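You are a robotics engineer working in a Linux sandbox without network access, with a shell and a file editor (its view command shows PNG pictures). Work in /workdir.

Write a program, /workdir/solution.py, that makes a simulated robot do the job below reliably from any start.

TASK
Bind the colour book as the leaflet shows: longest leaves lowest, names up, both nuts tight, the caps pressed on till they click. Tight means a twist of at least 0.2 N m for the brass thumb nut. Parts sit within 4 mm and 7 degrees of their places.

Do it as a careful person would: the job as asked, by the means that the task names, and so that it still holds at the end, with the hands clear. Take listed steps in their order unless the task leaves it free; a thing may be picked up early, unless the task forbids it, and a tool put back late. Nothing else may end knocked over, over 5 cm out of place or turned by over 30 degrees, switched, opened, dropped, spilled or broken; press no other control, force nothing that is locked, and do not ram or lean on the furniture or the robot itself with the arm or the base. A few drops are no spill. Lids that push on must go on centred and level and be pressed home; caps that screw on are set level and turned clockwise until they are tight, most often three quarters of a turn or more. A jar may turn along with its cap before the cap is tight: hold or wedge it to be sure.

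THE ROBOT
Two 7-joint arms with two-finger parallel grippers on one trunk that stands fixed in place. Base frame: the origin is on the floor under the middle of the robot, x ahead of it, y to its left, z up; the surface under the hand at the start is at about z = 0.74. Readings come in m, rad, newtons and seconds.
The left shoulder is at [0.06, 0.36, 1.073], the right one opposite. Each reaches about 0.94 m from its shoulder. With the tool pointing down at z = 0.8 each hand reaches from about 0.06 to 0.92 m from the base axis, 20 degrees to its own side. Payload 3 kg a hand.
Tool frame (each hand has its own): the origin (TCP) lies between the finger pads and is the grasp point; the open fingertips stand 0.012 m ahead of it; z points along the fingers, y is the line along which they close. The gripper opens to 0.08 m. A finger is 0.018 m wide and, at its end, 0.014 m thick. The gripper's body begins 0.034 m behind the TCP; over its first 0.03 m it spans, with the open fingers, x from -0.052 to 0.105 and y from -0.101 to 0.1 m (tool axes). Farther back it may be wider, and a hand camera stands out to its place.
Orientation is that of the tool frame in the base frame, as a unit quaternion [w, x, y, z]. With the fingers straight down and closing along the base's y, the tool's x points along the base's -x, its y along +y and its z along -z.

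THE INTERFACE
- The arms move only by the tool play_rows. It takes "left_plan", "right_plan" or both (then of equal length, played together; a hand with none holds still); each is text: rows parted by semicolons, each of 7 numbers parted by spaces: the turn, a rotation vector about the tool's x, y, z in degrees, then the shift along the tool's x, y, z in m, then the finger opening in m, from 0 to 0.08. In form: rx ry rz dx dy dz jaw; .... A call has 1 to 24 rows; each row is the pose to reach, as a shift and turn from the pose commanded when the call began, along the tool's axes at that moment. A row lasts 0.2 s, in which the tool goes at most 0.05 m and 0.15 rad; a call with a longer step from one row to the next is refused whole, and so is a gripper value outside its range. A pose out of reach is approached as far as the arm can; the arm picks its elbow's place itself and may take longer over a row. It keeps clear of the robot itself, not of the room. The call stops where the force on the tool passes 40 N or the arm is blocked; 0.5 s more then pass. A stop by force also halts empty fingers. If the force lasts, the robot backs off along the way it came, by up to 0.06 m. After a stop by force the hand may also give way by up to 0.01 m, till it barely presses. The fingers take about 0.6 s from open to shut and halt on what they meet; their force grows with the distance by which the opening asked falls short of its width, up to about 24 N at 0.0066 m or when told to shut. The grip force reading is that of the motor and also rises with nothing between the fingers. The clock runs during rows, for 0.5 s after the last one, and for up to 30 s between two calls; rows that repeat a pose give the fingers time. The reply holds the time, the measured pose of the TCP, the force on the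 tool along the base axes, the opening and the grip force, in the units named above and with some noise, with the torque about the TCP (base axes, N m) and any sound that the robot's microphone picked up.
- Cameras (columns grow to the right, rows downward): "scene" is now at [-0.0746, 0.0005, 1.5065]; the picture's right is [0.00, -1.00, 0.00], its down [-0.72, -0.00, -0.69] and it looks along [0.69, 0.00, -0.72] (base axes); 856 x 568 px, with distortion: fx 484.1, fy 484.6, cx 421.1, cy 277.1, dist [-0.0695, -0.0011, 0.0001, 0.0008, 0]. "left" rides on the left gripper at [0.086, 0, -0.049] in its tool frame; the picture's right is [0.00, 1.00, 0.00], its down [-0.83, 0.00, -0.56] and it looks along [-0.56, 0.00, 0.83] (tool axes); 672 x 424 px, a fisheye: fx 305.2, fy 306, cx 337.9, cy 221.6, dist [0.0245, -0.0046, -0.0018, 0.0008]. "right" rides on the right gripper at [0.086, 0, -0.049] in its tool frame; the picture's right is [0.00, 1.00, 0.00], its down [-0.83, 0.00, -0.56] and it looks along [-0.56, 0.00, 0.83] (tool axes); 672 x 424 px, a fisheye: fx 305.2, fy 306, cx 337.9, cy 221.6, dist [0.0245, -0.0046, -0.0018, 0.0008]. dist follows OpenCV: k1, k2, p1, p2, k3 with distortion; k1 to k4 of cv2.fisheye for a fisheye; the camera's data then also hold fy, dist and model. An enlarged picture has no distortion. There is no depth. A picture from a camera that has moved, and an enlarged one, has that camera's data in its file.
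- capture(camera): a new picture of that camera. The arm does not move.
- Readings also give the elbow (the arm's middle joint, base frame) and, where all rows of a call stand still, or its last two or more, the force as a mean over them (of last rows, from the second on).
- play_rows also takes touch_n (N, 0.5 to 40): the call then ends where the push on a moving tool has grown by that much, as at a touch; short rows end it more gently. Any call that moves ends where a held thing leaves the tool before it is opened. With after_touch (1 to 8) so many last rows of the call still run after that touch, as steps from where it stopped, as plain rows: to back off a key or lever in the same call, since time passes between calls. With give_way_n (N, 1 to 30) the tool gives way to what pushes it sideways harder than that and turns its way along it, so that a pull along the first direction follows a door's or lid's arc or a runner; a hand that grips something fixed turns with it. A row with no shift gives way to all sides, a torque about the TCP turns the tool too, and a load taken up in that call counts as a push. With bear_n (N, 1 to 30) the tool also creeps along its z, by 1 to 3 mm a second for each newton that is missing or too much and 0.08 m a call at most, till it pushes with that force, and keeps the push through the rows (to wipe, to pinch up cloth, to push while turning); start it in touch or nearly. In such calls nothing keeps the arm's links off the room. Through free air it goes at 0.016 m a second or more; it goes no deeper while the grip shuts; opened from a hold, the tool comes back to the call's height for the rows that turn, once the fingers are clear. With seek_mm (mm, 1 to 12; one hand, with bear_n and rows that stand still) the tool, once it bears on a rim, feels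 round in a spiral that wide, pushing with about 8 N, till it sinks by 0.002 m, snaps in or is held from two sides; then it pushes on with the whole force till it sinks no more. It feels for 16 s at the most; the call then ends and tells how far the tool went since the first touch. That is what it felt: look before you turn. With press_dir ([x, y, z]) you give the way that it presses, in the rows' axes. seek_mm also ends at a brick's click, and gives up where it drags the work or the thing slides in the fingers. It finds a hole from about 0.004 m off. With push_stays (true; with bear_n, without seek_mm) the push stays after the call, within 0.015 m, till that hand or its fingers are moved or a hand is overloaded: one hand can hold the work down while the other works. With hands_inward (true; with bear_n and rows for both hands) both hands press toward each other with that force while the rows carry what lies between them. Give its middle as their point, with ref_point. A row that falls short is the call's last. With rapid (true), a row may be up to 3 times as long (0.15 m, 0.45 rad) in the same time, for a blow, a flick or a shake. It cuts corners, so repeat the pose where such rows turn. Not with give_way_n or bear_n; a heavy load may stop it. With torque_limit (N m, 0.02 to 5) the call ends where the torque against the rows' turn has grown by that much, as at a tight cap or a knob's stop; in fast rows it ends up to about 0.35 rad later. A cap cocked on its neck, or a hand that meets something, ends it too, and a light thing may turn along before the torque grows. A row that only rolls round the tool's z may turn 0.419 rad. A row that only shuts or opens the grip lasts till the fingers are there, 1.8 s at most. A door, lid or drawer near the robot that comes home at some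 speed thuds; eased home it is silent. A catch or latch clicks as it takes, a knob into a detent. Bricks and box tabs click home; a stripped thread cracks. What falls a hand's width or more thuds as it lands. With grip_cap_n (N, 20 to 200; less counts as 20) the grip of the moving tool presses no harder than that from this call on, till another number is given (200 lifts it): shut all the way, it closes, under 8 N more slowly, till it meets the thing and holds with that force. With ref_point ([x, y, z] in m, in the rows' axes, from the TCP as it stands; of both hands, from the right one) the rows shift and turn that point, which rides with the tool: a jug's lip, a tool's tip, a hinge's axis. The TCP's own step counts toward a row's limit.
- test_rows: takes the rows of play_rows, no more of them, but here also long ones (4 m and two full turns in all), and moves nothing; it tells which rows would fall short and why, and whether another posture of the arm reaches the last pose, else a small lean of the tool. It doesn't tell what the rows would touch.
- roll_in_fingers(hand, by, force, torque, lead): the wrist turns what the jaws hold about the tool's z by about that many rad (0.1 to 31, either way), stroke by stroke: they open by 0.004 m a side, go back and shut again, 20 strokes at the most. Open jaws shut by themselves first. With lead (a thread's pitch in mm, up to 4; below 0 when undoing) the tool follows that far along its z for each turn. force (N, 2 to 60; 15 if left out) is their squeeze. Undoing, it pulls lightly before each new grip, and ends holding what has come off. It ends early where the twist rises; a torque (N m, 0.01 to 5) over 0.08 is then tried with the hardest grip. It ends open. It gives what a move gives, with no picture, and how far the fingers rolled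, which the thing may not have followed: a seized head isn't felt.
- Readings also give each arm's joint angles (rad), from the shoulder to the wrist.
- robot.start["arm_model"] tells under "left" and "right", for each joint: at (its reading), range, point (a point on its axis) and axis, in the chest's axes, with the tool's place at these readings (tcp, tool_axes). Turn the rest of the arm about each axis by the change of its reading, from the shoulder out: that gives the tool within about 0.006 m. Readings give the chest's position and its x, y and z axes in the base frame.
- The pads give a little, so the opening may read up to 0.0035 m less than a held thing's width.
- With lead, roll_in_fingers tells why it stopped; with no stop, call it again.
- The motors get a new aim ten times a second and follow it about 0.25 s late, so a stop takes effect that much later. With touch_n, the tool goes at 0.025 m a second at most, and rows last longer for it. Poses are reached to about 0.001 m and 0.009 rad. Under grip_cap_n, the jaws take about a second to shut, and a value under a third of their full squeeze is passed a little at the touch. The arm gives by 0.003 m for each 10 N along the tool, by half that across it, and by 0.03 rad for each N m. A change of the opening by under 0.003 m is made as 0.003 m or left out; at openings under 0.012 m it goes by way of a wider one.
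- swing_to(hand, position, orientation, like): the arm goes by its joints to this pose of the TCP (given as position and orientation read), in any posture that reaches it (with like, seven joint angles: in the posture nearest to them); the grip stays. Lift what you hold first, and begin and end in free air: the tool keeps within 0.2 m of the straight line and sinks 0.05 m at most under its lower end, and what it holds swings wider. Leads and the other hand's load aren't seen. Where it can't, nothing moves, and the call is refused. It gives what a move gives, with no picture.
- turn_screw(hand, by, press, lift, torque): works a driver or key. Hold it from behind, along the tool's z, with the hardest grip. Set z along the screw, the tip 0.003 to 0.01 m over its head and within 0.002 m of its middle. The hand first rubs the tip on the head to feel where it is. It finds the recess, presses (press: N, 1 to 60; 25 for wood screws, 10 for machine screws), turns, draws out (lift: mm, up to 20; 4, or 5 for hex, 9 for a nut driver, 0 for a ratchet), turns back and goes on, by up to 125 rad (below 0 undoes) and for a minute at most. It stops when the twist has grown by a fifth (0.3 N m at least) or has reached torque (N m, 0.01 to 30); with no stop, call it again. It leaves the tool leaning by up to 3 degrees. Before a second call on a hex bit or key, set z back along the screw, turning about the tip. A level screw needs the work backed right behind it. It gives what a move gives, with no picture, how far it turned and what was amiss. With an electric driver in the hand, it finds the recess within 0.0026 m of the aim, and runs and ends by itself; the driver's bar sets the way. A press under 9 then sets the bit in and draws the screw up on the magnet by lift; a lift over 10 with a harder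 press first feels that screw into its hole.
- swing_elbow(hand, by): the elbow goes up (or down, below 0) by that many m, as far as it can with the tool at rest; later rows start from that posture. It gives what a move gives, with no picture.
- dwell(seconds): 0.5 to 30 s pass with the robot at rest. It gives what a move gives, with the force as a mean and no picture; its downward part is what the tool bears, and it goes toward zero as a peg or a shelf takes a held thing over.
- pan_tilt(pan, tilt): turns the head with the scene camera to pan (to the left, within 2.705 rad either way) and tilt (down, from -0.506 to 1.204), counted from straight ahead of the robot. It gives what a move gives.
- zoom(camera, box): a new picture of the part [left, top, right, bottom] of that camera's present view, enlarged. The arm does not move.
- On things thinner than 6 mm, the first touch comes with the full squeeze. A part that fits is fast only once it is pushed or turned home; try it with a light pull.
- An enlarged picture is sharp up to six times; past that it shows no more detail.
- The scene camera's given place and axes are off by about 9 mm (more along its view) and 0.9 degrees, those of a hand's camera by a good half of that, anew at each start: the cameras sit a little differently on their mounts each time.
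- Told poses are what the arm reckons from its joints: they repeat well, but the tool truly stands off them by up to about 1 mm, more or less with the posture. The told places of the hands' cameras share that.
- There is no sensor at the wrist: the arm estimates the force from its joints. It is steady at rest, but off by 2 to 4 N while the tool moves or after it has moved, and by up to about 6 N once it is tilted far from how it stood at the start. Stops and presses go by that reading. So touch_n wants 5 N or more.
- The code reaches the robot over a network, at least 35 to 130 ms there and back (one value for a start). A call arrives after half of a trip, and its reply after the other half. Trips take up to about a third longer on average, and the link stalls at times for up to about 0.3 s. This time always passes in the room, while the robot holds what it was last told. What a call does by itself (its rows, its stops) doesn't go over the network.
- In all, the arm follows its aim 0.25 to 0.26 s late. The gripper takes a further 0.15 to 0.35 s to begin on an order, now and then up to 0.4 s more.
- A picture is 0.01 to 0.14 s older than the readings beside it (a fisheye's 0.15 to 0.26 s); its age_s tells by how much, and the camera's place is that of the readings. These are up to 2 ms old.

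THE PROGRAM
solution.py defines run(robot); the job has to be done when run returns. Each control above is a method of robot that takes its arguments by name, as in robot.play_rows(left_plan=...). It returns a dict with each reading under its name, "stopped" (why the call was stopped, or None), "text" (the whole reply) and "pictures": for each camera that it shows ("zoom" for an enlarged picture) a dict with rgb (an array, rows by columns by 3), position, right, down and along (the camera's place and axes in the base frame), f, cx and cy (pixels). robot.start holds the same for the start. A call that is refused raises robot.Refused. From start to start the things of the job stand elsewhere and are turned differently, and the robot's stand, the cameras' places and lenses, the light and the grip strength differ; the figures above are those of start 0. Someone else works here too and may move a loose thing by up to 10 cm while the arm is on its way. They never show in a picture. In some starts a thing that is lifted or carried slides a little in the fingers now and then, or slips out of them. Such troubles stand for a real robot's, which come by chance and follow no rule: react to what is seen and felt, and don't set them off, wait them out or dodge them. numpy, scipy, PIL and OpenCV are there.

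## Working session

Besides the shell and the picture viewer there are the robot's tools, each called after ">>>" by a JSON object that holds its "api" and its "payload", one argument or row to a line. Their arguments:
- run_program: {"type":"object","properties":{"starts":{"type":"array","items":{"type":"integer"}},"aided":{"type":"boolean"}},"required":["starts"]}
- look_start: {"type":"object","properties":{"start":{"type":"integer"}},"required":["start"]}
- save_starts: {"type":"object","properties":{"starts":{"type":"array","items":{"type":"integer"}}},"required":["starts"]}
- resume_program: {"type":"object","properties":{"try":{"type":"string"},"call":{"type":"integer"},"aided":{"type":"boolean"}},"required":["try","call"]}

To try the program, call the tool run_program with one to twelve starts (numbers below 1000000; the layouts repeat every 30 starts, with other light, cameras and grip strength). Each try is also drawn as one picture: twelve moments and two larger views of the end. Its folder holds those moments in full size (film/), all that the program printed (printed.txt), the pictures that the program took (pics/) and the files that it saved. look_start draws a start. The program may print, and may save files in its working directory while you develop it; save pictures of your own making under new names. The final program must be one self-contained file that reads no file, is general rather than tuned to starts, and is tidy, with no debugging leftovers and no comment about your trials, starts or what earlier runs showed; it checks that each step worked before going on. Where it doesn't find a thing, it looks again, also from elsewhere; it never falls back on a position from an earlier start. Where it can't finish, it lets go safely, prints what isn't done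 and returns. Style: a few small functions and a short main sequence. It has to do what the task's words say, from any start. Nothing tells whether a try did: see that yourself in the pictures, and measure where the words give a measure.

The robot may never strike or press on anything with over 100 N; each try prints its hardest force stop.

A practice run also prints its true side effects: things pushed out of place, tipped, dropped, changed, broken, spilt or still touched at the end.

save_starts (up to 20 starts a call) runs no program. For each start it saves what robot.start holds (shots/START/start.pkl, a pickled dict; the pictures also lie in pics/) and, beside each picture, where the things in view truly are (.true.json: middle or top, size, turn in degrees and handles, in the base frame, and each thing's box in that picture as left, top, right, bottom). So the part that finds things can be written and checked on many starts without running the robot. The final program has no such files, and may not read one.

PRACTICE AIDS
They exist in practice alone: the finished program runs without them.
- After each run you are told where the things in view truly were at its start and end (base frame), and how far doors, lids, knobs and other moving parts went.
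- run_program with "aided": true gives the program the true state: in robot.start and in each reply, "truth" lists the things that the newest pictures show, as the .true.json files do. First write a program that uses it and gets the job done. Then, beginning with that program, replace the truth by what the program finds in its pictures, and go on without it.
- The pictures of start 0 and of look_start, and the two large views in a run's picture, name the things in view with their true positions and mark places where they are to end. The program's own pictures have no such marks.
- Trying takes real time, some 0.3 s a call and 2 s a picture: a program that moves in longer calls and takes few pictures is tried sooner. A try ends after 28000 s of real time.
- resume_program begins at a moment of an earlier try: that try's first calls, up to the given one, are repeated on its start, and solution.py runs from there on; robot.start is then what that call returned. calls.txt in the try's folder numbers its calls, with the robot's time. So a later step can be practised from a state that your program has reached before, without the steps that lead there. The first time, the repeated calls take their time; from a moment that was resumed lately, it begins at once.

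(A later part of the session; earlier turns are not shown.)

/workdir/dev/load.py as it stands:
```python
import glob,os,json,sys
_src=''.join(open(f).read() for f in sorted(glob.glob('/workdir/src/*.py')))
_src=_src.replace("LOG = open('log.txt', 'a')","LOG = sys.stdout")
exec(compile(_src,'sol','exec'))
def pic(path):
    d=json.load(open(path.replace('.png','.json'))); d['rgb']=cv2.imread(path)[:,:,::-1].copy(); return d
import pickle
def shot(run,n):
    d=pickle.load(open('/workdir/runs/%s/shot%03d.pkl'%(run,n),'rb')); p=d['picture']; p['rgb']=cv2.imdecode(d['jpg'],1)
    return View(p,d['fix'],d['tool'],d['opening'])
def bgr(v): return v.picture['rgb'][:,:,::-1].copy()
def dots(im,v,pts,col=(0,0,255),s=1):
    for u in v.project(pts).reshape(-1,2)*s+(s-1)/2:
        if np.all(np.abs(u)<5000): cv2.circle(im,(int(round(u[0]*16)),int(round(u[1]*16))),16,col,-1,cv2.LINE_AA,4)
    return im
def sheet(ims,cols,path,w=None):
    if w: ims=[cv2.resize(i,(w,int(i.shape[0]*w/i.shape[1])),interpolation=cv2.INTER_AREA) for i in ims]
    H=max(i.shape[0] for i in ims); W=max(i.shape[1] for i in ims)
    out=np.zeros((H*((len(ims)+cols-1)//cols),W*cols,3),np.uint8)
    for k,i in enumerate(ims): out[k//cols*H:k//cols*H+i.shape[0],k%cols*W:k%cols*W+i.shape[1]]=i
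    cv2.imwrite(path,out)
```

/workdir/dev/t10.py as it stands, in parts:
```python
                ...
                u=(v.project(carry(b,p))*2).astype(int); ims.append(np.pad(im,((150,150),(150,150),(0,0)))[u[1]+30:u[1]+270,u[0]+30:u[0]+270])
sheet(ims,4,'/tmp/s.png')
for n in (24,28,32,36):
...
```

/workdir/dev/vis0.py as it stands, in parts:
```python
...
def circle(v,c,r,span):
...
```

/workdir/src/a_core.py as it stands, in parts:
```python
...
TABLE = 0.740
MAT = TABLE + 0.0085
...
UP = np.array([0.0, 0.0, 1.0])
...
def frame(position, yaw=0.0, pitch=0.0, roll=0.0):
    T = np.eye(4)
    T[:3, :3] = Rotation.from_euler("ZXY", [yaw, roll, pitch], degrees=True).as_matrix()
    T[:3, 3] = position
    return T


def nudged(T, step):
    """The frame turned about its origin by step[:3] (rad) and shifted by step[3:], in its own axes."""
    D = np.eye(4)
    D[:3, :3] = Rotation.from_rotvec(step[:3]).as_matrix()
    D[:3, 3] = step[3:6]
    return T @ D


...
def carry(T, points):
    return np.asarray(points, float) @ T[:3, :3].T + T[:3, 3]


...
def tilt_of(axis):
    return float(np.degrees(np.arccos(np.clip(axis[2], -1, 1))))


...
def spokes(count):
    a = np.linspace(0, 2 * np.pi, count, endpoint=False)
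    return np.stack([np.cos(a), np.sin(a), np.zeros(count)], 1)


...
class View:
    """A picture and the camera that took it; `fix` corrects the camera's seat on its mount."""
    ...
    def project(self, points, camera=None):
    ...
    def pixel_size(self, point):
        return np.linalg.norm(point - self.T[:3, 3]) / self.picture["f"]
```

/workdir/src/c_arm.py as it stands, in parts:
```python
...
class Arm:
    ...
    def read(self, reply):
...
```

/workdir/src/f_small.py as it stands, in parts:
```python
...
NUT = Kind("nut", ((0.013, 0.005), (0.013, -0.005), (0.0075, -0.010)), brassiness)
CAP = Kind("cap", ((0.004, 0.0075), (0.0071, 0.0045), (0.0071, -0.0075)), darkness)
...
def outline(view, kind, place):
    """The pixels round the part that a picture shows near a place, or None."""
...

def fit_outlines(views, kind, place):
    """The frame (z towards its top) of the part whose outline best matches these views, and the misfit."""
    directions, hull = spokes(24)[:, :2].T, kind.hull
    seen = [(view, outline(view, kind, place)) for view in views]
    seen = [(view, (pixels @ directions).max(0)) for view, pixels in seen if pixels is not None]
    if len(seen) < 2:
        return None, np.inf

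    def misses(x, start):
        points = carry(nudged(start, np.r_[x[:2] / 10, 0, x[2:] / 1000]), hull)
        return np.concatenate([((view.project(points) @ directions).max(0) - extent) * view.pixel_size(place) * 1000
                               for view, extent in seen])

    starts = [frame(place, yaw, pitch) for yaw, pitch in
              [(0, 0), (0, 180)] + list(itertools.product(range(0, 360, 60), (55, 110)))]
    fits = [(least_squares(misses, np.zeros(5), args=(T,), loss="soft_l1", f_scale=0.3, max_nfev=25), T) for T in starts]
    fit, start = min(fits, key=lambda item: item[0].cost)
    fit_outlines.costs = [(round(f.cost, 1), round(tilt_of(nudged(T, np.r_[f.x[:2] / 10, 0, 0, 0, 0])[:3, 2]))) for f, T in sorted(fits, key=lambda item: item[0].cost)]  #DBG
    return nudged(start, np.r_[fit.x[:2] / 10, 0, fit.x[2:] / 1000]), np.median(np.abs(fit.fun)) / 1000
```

```bash
cd /workdir && cat dev/t11.py && time python3 dev/t11.py 2>&1 | cut -c1-200 | head -60
```

```text
exec(open('/workdir/dev/load.py').read())
fixes=pickle.load(open('dev/fixes020.pkl','rb'))
for kind in (NUT,CAP):
  ims=[]
  for s in (1,2,4,5,10,11,12,13):
    run='020_start%d'%s
    for nm,place,shots in pickle.load(open(f'runs/{run}/data.pkl','rb')):
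        if nm!=kind.name: continue
        vs=[shot(run,n) for n in shots]; vs=[View(v.picture,fixes[run],v.tool,v.opening) for v in vs]
        if s==12: place=place+[-.006,-.009,0]
        t=time.time(); T,m=fit_outlines(vs,kind,place)
        if T is None: print(s,nm,'none'); continue
        c=fit_outlines.costs; alt=[x for x in c if abs(x[1]-c[0][1])>20][:1]
        print(s,nm,T[:3,3].round(4),'tilt %.0f to %.0f low %.4f misfit %.2f'%(tilt_of(T[:3,2]),heading(T[:3,2]),carry(T,kind.hull)[:,2].min(),m*1e3),c[0][0],[(float(a),b) for a,b in alt],'%.1fs'%(time.time()-t))
        if m>.0008: continue
        for v,n in zip(vs,shots):
            im=bgr(v); o=outline(v,kind,place)
            if o is not None:
                for u in o: cv2.circle(im,(int(u[0]),int(u[1])),2,(255,0,0),-1)
            for u in v.project(carry(T,kind.hull)): cv2.circle(im,(int(u[0]),int(u[1])),3,(0,0,255),-1)
            h=im.shape[0]; im=im[h//8:-h//8,h//8:-h//8].copy(); cv2.putText(im,f'{s}:{n}',(5,45),0,1.6,(0,0,255),3); ims.append(im)
  sheet(ims,9,f'/tmp/{kind.name}.png',160)
1 nut [ 0.7553 -0.4871  0.7513] tilt 176 to 23 low 0.7453 misfit 0.25 2.4 [(2.5, 4)] 0.2s
1 nut [ 0.8703 -0.3961  0.7605] tilt 176 to 2 low 0.7546 misfit 0.41 8.4 [(8.4, 3)] 0.2s
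2 nut [ 0.662  -0.3764  0.7505] tilt 176 to 29 low 0.7446 misfit 0.20 2.1 [(2.2, 4)] 0.2s
2 nut [ 0.8598 -0.3396  0.7515] tilt 41 to -91 low 0.7391 misfit 0.86 110.6 [(112.0, 16)] 0.3s
4 nut [ 0.8989 -0.3907  0.7529] tilt 53 to 0 low 0.7395 misfit 0.42 10.1 [(18.0, 134)] 0.2s
4 nut [ 0.7794 -0.4336  0.7595] tilt 178 to 19 low 0.7542 misfit 0.29 8.2 [(8.2, 2)] 0.2s
5 nut [ 0.716  -0.404   0.7516] tilt 8 to -114 low 0.7407 misfit 0.25 36.3 [(36.4, 172)] 0.2s
5 nut [ 0.9056 -0.2652  0.7535] tilt 90 to -2 low 0.7405 misfit 0.37 6.8 [(24.8, 171)] 0.3s
10 nut [ 0.6283 -0.447   0.7532] tilt 92 to -94 low 0.7400 misfit 0.51 8.3 [(21.7, 172)] 0.2s
10 nut [ 0.5755 -0.377   0.7588] tilt 14 to 174 low 0.7474 misfit 0.45 13.2 [(13.3, 166)] 0.2s
11 nut [ 0.86   -0.416   0.7515] tilt 2 to -102 low 0.7413 misfit 0.28 3.7 [(3.7, 178)] 0.2s
11 nut [ 0.901  -0.1972  0.7527] tilt 45 to 4 low 0.7399 misfit 0.39 9.1 [(17.4, 143)] 0.2s
12 nut [ 0.5341 -0.2748  0.7541] tilt 87 to 169 low 0.7408 misfit 0.96 66.6 [(78.8, 170)] 0.2s
13 nut [ 0.9121 -0.2908  0.7508] tilt 1 to -123 low 0.7406 misfit 0.14 1.4 [(1.9, 178)] 0.2s
13 nut [ 0.8994 -0.2097  0.7535] tilt 49 to 1 low 0.7405 misfit 0.33 7.4 [(15.9, 139)] 0.2s
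1 cap [ 0.9111 -0.4826  0.7458] tilt 168 to 28 low 0.7376 misfit 0.38 7.8 [(8.0, 11)] 0.2s
1 cap [ 0.5774 -0.4067  0.757 ] tilt 9 to -124 low 0.7485 misfit 0.18 2.7 [(2.8, 171)] 0.2s
1 cap [ 0.7162 -0.2426  0.7379] tilt 103 to -76 low 0.7300 misfit 6.96 134.6 [(135.4, 43)] 0.2s
2 cap [ 0.6504 -0.3137  0.7565] tilt 4 to -136 low 0.7484 misfit 0.15 2.6 [(2.6, 176)] 0.3s
2 cap [ 0.6973 -0.3719  0.7471] tilt 89 to 80 low 0.7400 misfit 0.21 3.4 [(8.0, 18)] 0.3s
2 cap [ 0.8392 -0.0808  0.7439] tilt 98 to -71 low 0.7362 misfit 4.93 162.7 [(163.8, 62)] 0.3s
4 cap [ 0.817  -0.4884  0.748 ] tilt 145 to -88 low 0.7395 misfit 0.81 98.7 [(99.0, 52)] 0.2s
4 cap [ 0.5464 -0.4866  0.7474] tilt 104 to -125 low 0.7394 misfit 0.88 17.2 [(17.6, 31)] 0.2s
5 cap [ 0.7683 -0.4339  0.7481] tilt 5 to -90 low 0.7400 misfit 0.23 2.8 [(2.9, 175)] 0.2s
5 cap [ 0.7684 -0.434   0.7482] tilt 4 to -141 low 0.7402 misfit 0.28 3.1 [(3.2, 176)] 0.2s
5 cap [ 0.6535 -0.3131  0.7571] tilt 5 to -60 low 0.7490 misfit 0.33 3.8 [(3.9, 175)] 0.2s
10 cap [ 0.7444 -0.3755  0.757 ] tilt 4 to -127 low 0.7490 misfit 0.28 5.7 [(5.8, 177)] 0.2s
10 cap [ 0.6884 -0.3642  0.7571] tilt 7 to -59 low 0.7488 misfit 0.36 6.4 [(6.9, 176)] 0.2s
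10 cap none
11 cap [ 0.727  -0.4222  0.7487] tilt 2 to 171 low 0.7409 misfit 0.12 1.0 [(1.0, 178)] 0.2s
11 cap [ 0.7407 -0.2805  0.7435] tilt 98 to -96 low 0.7359 misfit 6.54 210.3 [(211.0, 50)] 0.3s
12 cap [ 0.7316 -0.4367  0.7487] tilt 76 to 31 low 0.7400 misfit 1.98 100.9 [(101.1, 102)] 0.3s
12 cap [ 0.6536 -0.4155  0.7484] tilt 38 to 8 low 0.7381 misfit 0.80 101.3 [(102.2, 140)] 0.2s
12 cap [ 0.7333 -0.4361  0.7475] tilt 2 to -133 low 0.7398 misfit 0.13 1.4 [(1.4, 178)] 0.2s
13 cap [ 0.5682 -0.3588  0.757 ] tilt 3 to -140 low 0.7492 misfit 0.14 2.8 [(2.9, 178)] 0.2s
13 cap [ 0.6024 -0.3783  0.7535] tilt 174 to -30 low 0.7456 misfit 0.30 49.0 [(49.1, 7)] 0.2s
real	0m11.238s
user	0m10.927s
sys	0m0.241s
```

View /tmp/cap.png

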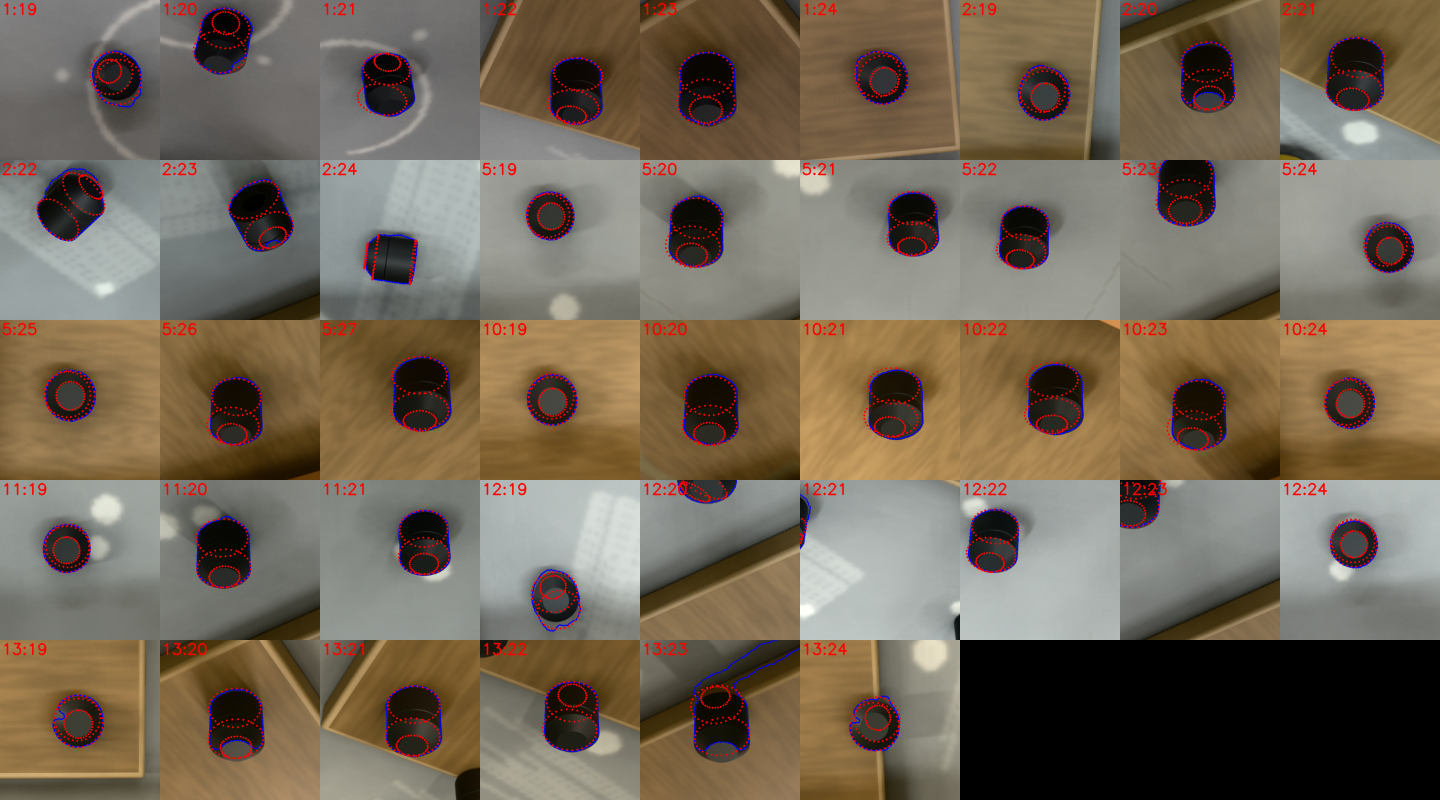

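View /tmp/nut.png

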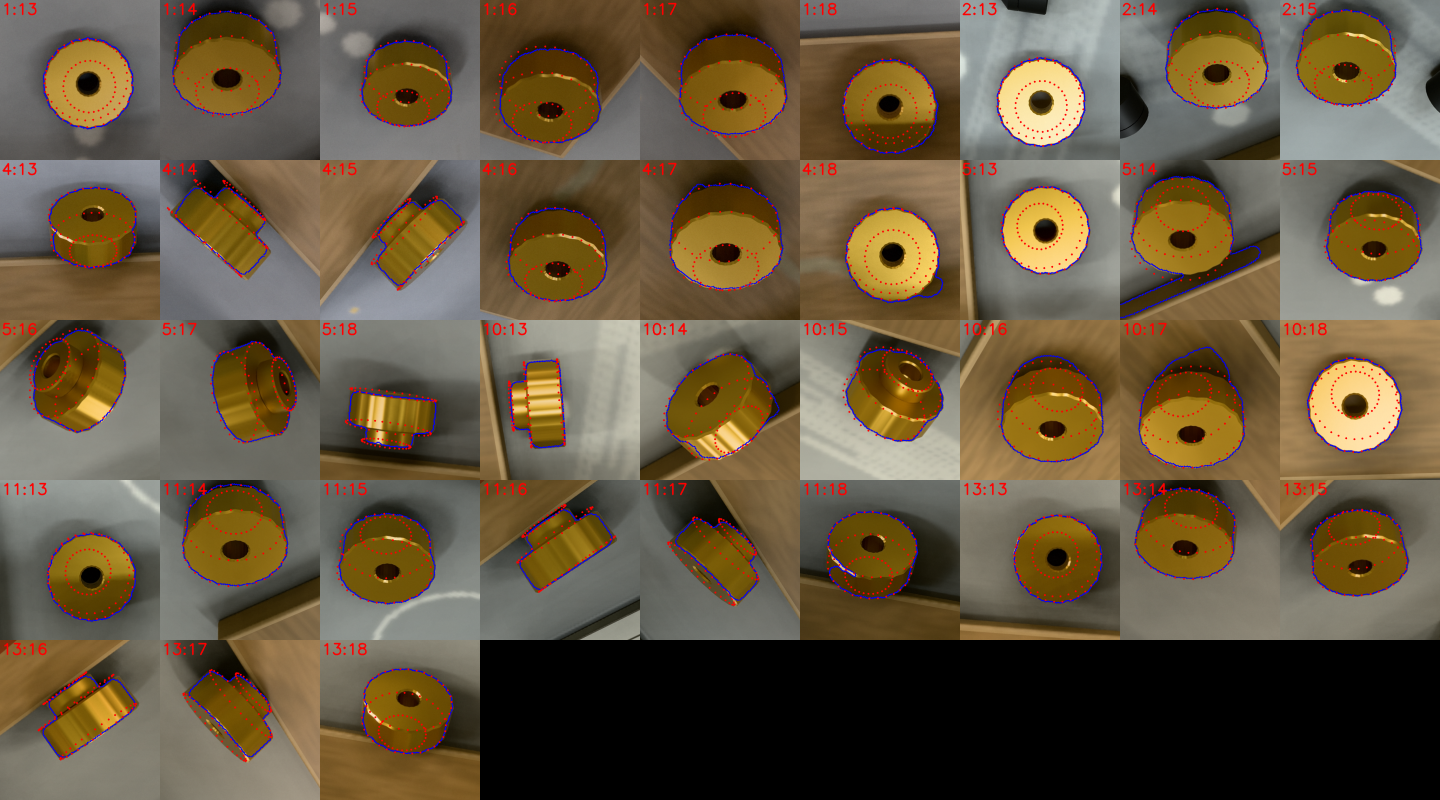

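```bash
cd /workdir && python3 - <<'P'
import re
s=open('src/f_small.py').read()
i=s.index('def fit_outlines')
s=s[:i]+'''def fit_outlines(views, kind, place):
    """The frame (z towards its top) of the resting part whose outline best matches these views, and the misfit."""
    directions, hull = spokes(24)[:, :2].T, kind.hull
    seen = [(view, outline(view, kind, place)) for view in views]
    seen = [(view, (pixels @ directions).max(0)) for view, pixels in seen if pixels is not None]
    if len(seen) < 2:
        return None, np.inf

    def misses(x, start, freedom):
        points = carry(nudged(start, x * freedom), hull)
        return np.concatenate([((view.project(points) @ directions).max(0) - extent) * view.pixel_size(place) * 1000
                               for view, extent in seen])

    def fitted(start, standing):
        x, freedom = np.zeros(6), np.array([0.1, 0.1, 0, 0, 0, 0]) * (not standing) + [0, 0, 0, 0.001, 0.001, 0.001]
        for loss in ("soft_l1", "cauchy"):
            fit = least_squares(misses, x, args=(start, freedom), loss=loss, f_scale=0.4, max_nfev=25)
            x = fit.x
        T = nudged(start, x * freedom)
        afloat = np.abs(carry(T, hull)[:, 2].min() - 0.0005 - np.array([TABLE, MAT])).min()
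        return fit.cost * (0.8 if standing else 1.0) + min(afloat / 0.0015, 2) ** 2, T, np.median(np.abs(fit.fun)) / 1000

    fits = [fitted(frame(place, 0, pitch), True) for pitch in (0, 180)]
    fits += [fitted(frame(place, yaw, pitch), False) for yaw in range(0, 360, 60) for pitch in (55, 110)]
    fit_outlines.costs = [(round(c, 1), round(tilt_of(T[:3, 2]))) for c, T, _ in sorted(fits, key=lambda fit: fit[0])]  #DBG
    return min(fits, key=lambda fit: fit[0])[1:]
'''
open('src/f_small.py','w').write(s)
P
python3 dev/t11.py 2>&1 | cut -c1-200 | head -60
```

```text
1 nut [ 0.7554 -0.4871  0.7513] tilt 0 to 0 low 0.7413 misfit 0.23 2.1 [(4.6, 153)] 0.3s
1 nut [ 0.8702 -0.396   0.7603] tilt 0 to 0 low 0.7503 misfit 0.36 5.7 [(9.0, 180)] 0.3s
2 nut [ 0.662  -0.3763  0.7505] tilt 0 to 0 low 0.7405 misfit 0.20 1.8 [(5.7, 25)] 0.3s
2 nut [ 0.86   -0.3402  0.753 ] tilt 180 to 0 low 0.7480 misfit 2.20 16.8 [(17.9, 45)] 0.4s
4 nut [ 0.8989 -0.3909  0.7527] tilt 53 to 1 low 0.7393 misfit 0.29 6.9 [(9.9, 180)] 0.4s
4 nut [ 0.7795 -0.4336  0.7595] tilt 0 to 0 low 0.7495 misfit 0.29 3.8 [(7.6, 180)] 0.3s
5 nut [ 0.7161 -0.4043  0.7509] tilt 0 to 0 low 0.7409 misfit 0.27 7.1 [(10.8, 147)] 0.3s
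5 nut [ 0.9056 -0.2651  0.7535] tilt 90 to -3 low 0.7405 misfit 0.34 4.9 [(9.2, 180)] 0.3s
10 nut [ 0.6283 -0.447   0.7531] tilt 93 to -94 low 0.7399 misfit 0.49 6.2 [(8.7, 180)] 0.3s
10 nut [ 0.5758 -0.3769  0.7598] tilt 0 to 0 low 0.7498 misfit 0.50 6.3 [(9.5, 149)] 0.3s
11 nut [ 0.86   -0.4161  0.7516] tilt 0 to 0 low 0.7416 misfit 0.25 3.2 [(5.4, 180)] 0.3s
11 nut [ 0.901  -0.1971  0.7528] tilt 45 to 3 low 0.7402 misfit 0.37 5.9 [(8.3, 180)] 0.4s
12 nut [ 0.5348 -0.2744  0.7536] tilt 87 to 167 low 0.7404 misfit 0.80 13.5 [(14.0, 180)] 0.4s
13 nut [ 0.9122 -0.2908  0.7508] tilt 0 to 0 low 0.7408 misfit 0.14 1.2 [(5.5, 180)] 0.3s
13 nut [ 0.8994 -0.2097  0.7538] tilt 49 to 0 low 0.7407 misfit 0.28 5.0 [(8.3, 136)] 0.4s
1 cap [ 0.9117 -0.4826  0.7482] tilt 0 to 0 low 0.7407 misfit 0.35 4.7 [(7.1, 92)] 0.4s
1 cap [ 0.5776 -0.4065  0.7571] tilt 0 to 0 low 0.7496 misfit 0.29 3.1 [(5.4, 180)] 0.4s
1 cap [ 0.7178 -0.2331  0.7329] tilt 0 to 0 low 0.7254 misfit 6.24 19.0 [(19.0, 180)] 0.4s
2 cap [ 0.6504 -0.3136  0.7566] tilt 0 to 0 low 0.7491 misfit 0.17 2.1 [(5.9, 180)] 0.4s
2 cap [ 0.6973 -0.372   0.7472] tilt 89 to 80 low 0.7400 misfit 0.18 2.7 [(6.8, 0)] 0.4s
2 cap [ 0.8347 -0.0775  0.7479] tilt 0 to 0 low 0.7404 misfit 5.36 22.0 [(25.9, 180)] 0.4s
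4 cap [ 0.8174 -0.4891  0.7486] tilt 0 to 0 low 0.7411 misfit 0.96 14.2 [(16.2, 33)] 0.4s
4 cap [ 0.547  -0.4864  0.7484] tilt 0 to 0 low 0.7409 misfit 0.83 8.2 [(9.6, 84)] 0.4s
5 cap [ 0.7684 -0.4339  0.7482] tilt 0 to 0 low 0.7407 misfit 0.29 2.4 [(5.9, 180)] 0.3s
5 cap [ 0.7685 -0.4339  0.7482] tilt 0 to 0 low 0.7407 misfit 0.30 2.6 [(6.0, 180)] 0.3s
5 cap [ 0.6534 -0.3131  0.7571] tilt 6 to -69 low 0.7489 misfit 0.28 3.3 [(5.6, 180)] 0.3s
10 cap [ 0.7443 -0.3755  0.7569] tilt 0 to 0 low 0.7494 misfit 0.32 3.7 [(6.6, 180)] 0.4s
10 cap [ 0.6885 -0.3644  0.7572] tilt 0 to 0 low 0.7497 misfit 0.43 4.7 [(6.6, 180)] 0.4s
10 cap none
11 cap [ 0.727  -0.4222  0.7487] tilt 2 to 172 low 0.7409 misfit 0.12 1.0 [(3.2, 180)] 0.4s
11 cap [ 0.7411 -0.2804  0.7403] tilt 180 to 0 low 0.7328 misfit 6.39 28.2 [(28.2, 0)] 0.4s
12 cap [ 0.7333 -0.436   0.7478] tilt 0 to 0 low 0.7403 misfit 0.33 13.7 [(17.7, 180)] 0.4s
12 cap [ 0.6548 -0.415   0.7479] tilt 0 to 0 low 0.7404 misfit 0.40 13.0 [(17.0, 180)] 0.4s
12 cap [ 0.7334 -0.4361  0.7475] tilt 0 to 0 low 0.7400 misfit 0.17 1.3 [(5.2, 180)] 0.3s
13 cap [ 0.5682 -0.3587  0.7571] tilt 2 to -137 low 0.7493 misfit 0.15 2.1 [(4.5, 180)] 0.3s
13 cap [ 0.6022 -0.3779  0.757 ] tilt 0 to 0 low 0.7495 misfit 0.28 7.2 [(9.9, 180)] 0.3s
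```

```bash
cd /workdir && cat > dev/t12.py <<'E'
exec(open('/workdir/dev/load.py').read())
fixes=pickle.load(open('dev/fixes020.pkl','rb'))
ims=[]
for s,nm0,k in ((2,'nut',1),(12,'nut',0),(4,'cap',0),(4,'cap',1)):
    run='020_start%d'%s
    nm,place,shots=[d for d in pickle.load(open(f'runs/{run}/data.pkl','rb')) if d[0]==nm0][k]
    kind=NUT if nm=='nut' else CAP
    vs=[shot(run,n) for n in shots]; vs=[View(v.picture,fixes[run],v.tool,v.opening) for v in vs]
    if s==12: place=place+[-.006,-.009,0]
    for v,n in zip(vs,shots):
        im=bgr(v); o=outline(v,kind,place)
        if o is not None:
            for u in o: cv2.circle(im,(int(u[0]),int(u[1])),2,(255,0,0),-1)
        cv2.putText(im,f'{s}:{n}',(5,45),0,1.6,(0,0,255),3); ims.append(im)
sheet(ims,6,'/tmp/s.png',240)
E
python3 dev/t12.py
```

```text
(no output)
```

View /tmp/s.png

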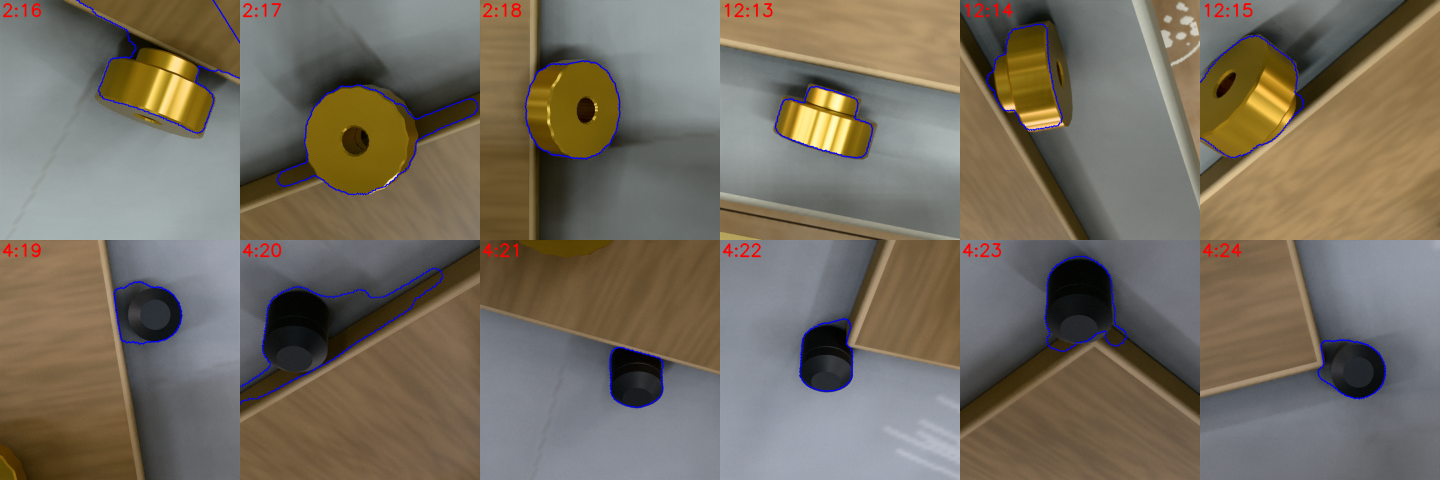

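```bash
cd /workdir && cat > dev/t13.py <<'E'
exec(open('/workdir/dev/load.py').read())
from scipy.spatial import cKDTree
fixes=pickle.load(open('dev/fixes020.pkl','rb'))
def outline2(view, kind, place):
    facing = Rotation.align_vectors([place - view.T[:3, 3]], [UP])[0].as_matrix()
    ticks = np.arange(-0.032, 0.032, 0.00025)
    flat = np.stack(np.broadcast_arrays(ticks[:, None], ticks, 0.0), -1)
    points, off = place + flat @ facing.T, np.linalg.norm(flat, axis=2)
    colours = cv2.GaussianBlur(view.colours(points), (0, 0), 1.0)
    likeness = kind.likeness(colours)
    near = off < kind.radius + 0.008
    inside, outside = np.percentile(likeness[near], 88), np.percentile(likeness[~near], 92)
    mask = np.where(near, cv2.GC_PR_BGD, cv2.GC_BGD).astype(np.uint8)
    mask[near & (likeness > (inside + outside) / 2)] = cv2.GC_PR_FGD
    if (mask == cv2.GC_PR_FGD).sum() < 200: return None
    if MODE == 0: im = np.clip(np.exp(colours) - 12, 0, 255).astype(np.uint8)
    else: im = np.clip(np.stack([(colours.mean(2) - 2.4) * (30 if kind is NUT else 80), 128 + 100 * (colours[..., 0] - colours[..., 1]), 60 + 100 * (colours[..., 1] - colours[..., 2])], -1), 0, 255).astype(np.uint8)
    cv2.setRNGSeed(0)
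    cv2.grabCut(im, mask, None, np.zeros((1, 65)), np.zeros((1, 65)), 3, cv2.GC_INIT_WITH_MASK)
    mask = ndimage.binary_fill_holes(mask == cv2.GC_PR_FGD)
    disc = cv2.getStructuringElement(cv2.MORPH_ELLIPSE, (15, 15))
    patches, count = ndimage.label(cv2.morphologyEx(mask.astype(np.uint8), cv2.MORPH_OPEN, disc))
    if not count: return None
    patch = patches == 1 + np.argmax(ndimage.sum(off < kind.radius + 0.003, patches, range(1, count + 1)))
    return view.project(points[patch & ~ndimage.binary_erosion(patch)])
for kind in (NUT,CAP):
  ims=[]
  for s in (1,2,4,5,10,11,12,13):
    run='020_start%d'%s
    for nm,place,shots in pickle.load(open(f'runs/{run}/data.pkl','rb')):
        if nm!=kind.name: continue
        vs=[shot(run,n) for n in shots]; vs=[View(v.picture,fixes[run],v.tool,v.opening) for v in vs]
        if s==12: place=place+[-.006,-.009,0]
        T,m=fit_outlines(vs,kind,place)
        if m>.003: continue
        for v,n in zip(vs,shots):
            im=bgr(v)
            for MODE,col in ((0,(255,0,0)),(1,(0,0,255))):
                t=time.time(); o=outline2(v,kind,T[:3,3]); t=time.time()-t
                if o is not None:
                    for u in o: cv2.circle(im,(int(u[0]),int(u[1])),2,col,-1)
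            c=v.project(T[:3,3]); h=im.shape[0]; r=int((kind.radius+.009)/v.pixel_size(place)); im=cv2.getRectSubPix(im,(2*r,2*r),tuple(c)); im=cv2.resize(im,(160,160),interpolation=cv2.INTER_AREA); cv2.putText(im,f'{s}:{n}',(2,12),0,.45,(0,0,255),1); ims.append(im)
  sheet(ims,9,f'/tmp/{kind.name}.png',160); print(t)
E
python3 dev/t13.py
```

```text
0.0712118148803711
0.06844902038574219
```

View /tmp/nut.png

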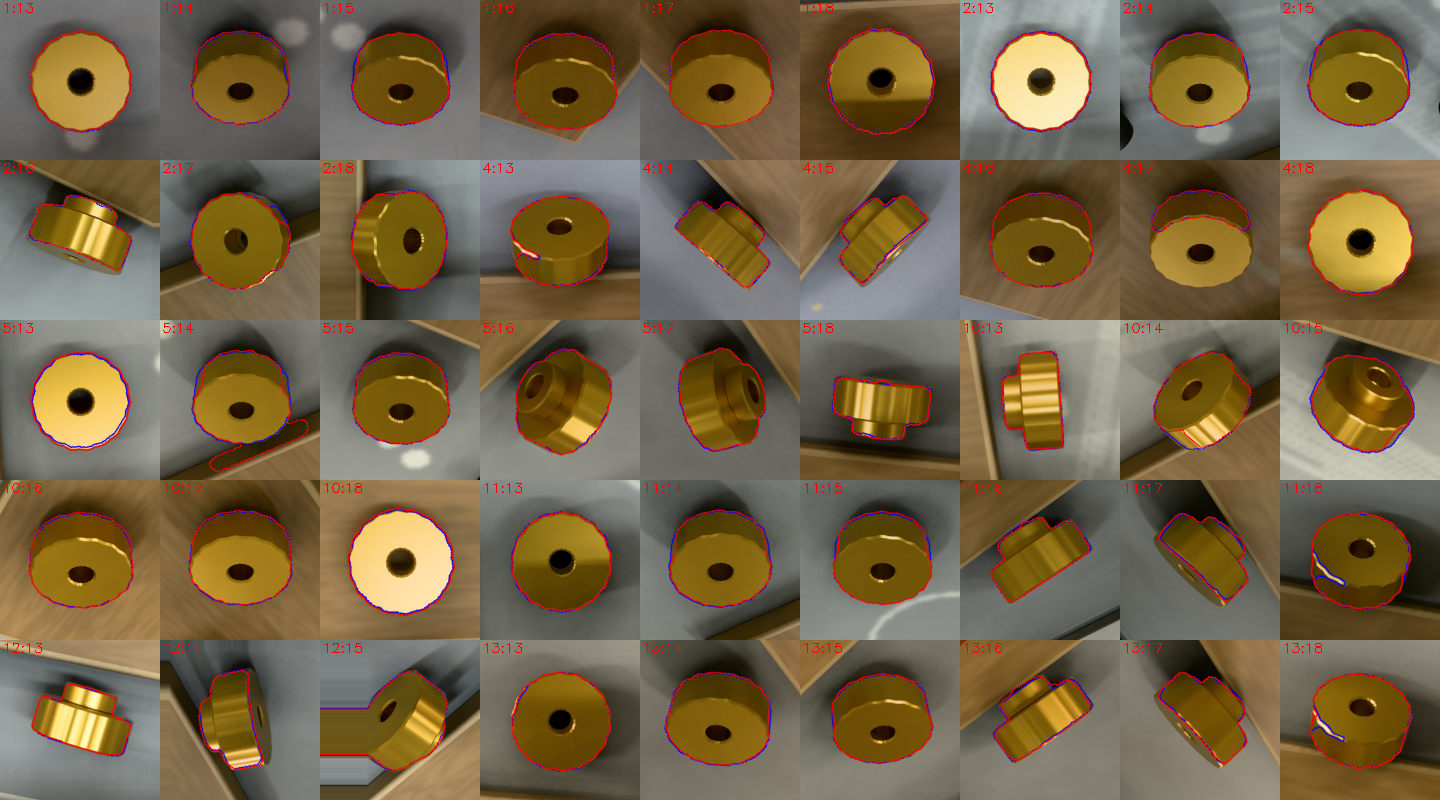

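View /tmp/cap.png

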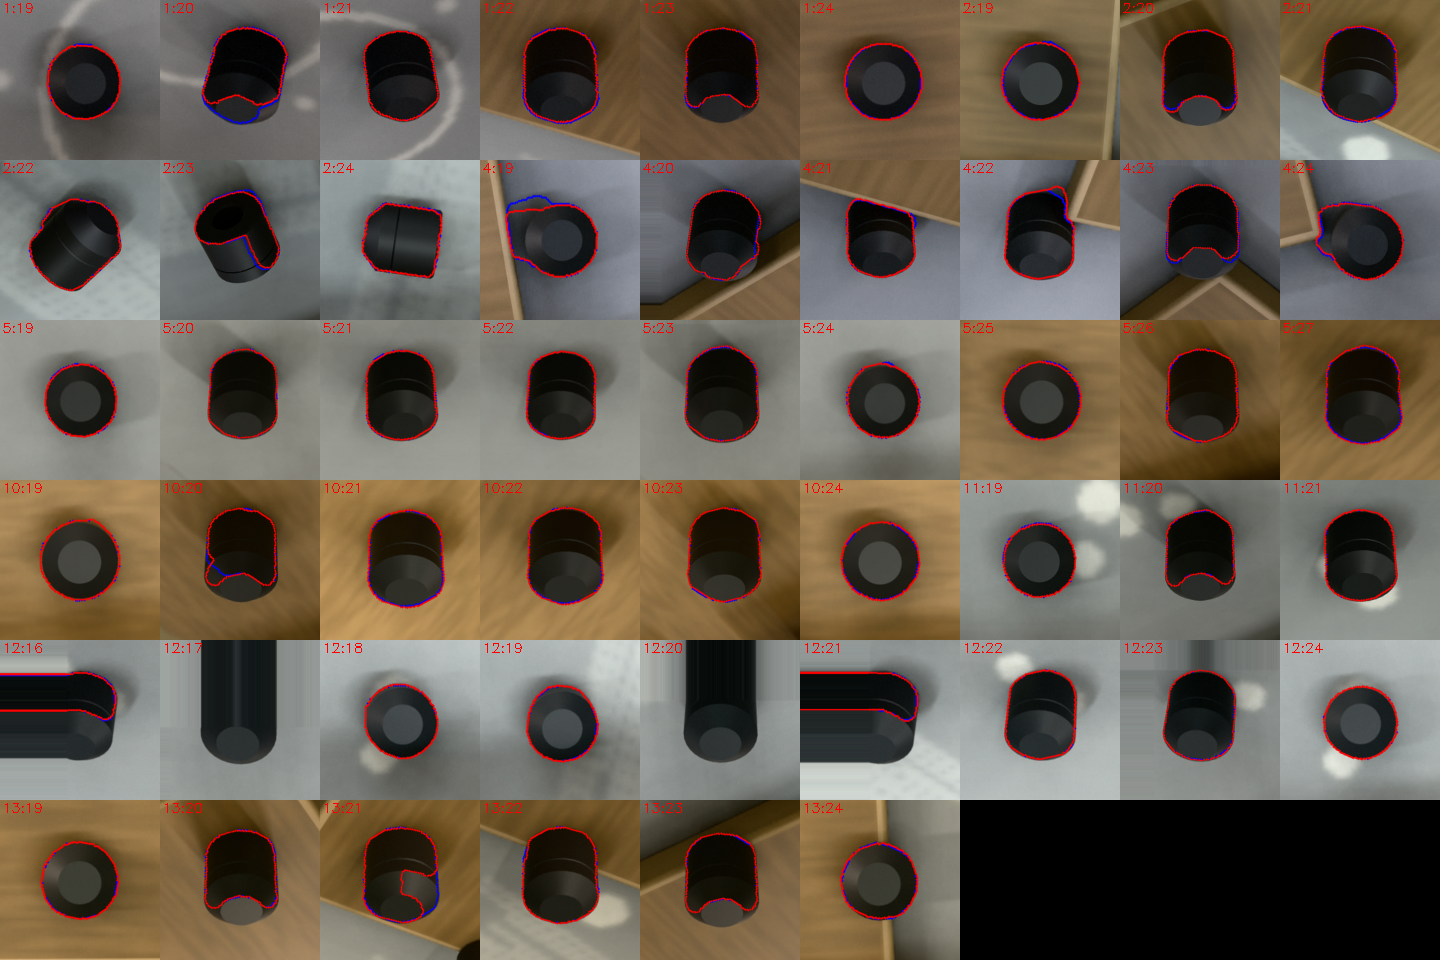

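```bash
cd /workdir && python3 - <<'P'
s=open('dev/t13.py').read()
s=s.replace("np.percentile(likeness[near], 88), np.percentile(likeness[~near], 92)","np.percentile(likeness[near], 88), np.percentile(likeness[~near], 70)")
s=s.replace("mask[near & (likeness > (inside + outside) / 2)] = cv2.GC_PR_FGD","""far = cKDTree((colours[~near][::20] - colours[~near][::20].mean(1, keepdims=True) * SH))
    odd = np.zeros(near.shape); odd[near] = far.query(colours[near] - colours[near].mean(1, keepdims=True) * SH)[0]
    if MODE == 0: mask[near & (likeness > .3 * inside + .7 * outside)] = cv2.GC_PR_FGD
    else: mask[odd > 0.25 * np.percentile(odd[near], 90)] = cv2.GC_PR_FGD""")
s=s.replace("if MODE == 0: im = np.clip(np.exp(colours) - 12, 0, 255).astype(np.uint8)\n    else: im =","im =")
s=s.replace("def outline2(view, kind, place):","def outline2(view, kind, place):\n    SH = 0.8 if kind is NUT else 0.3")
open('dev/t13.py','w').write(s)
P
python3 dev/t13.py; python3 -c "
import cv2,numpy as np
a,b=cv2.imread('/tmp/nut.png'),cv2.imread('/tmp/cap.png'); cv2.imwrite('/tmp/s.png',cv2.resize(np.vstack([a,b]),None,fx=.8,fy=.8,interpolation=cv2.INTER_AREA))"
```

```text
0.09035444259643555
0.08204317092895508
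```

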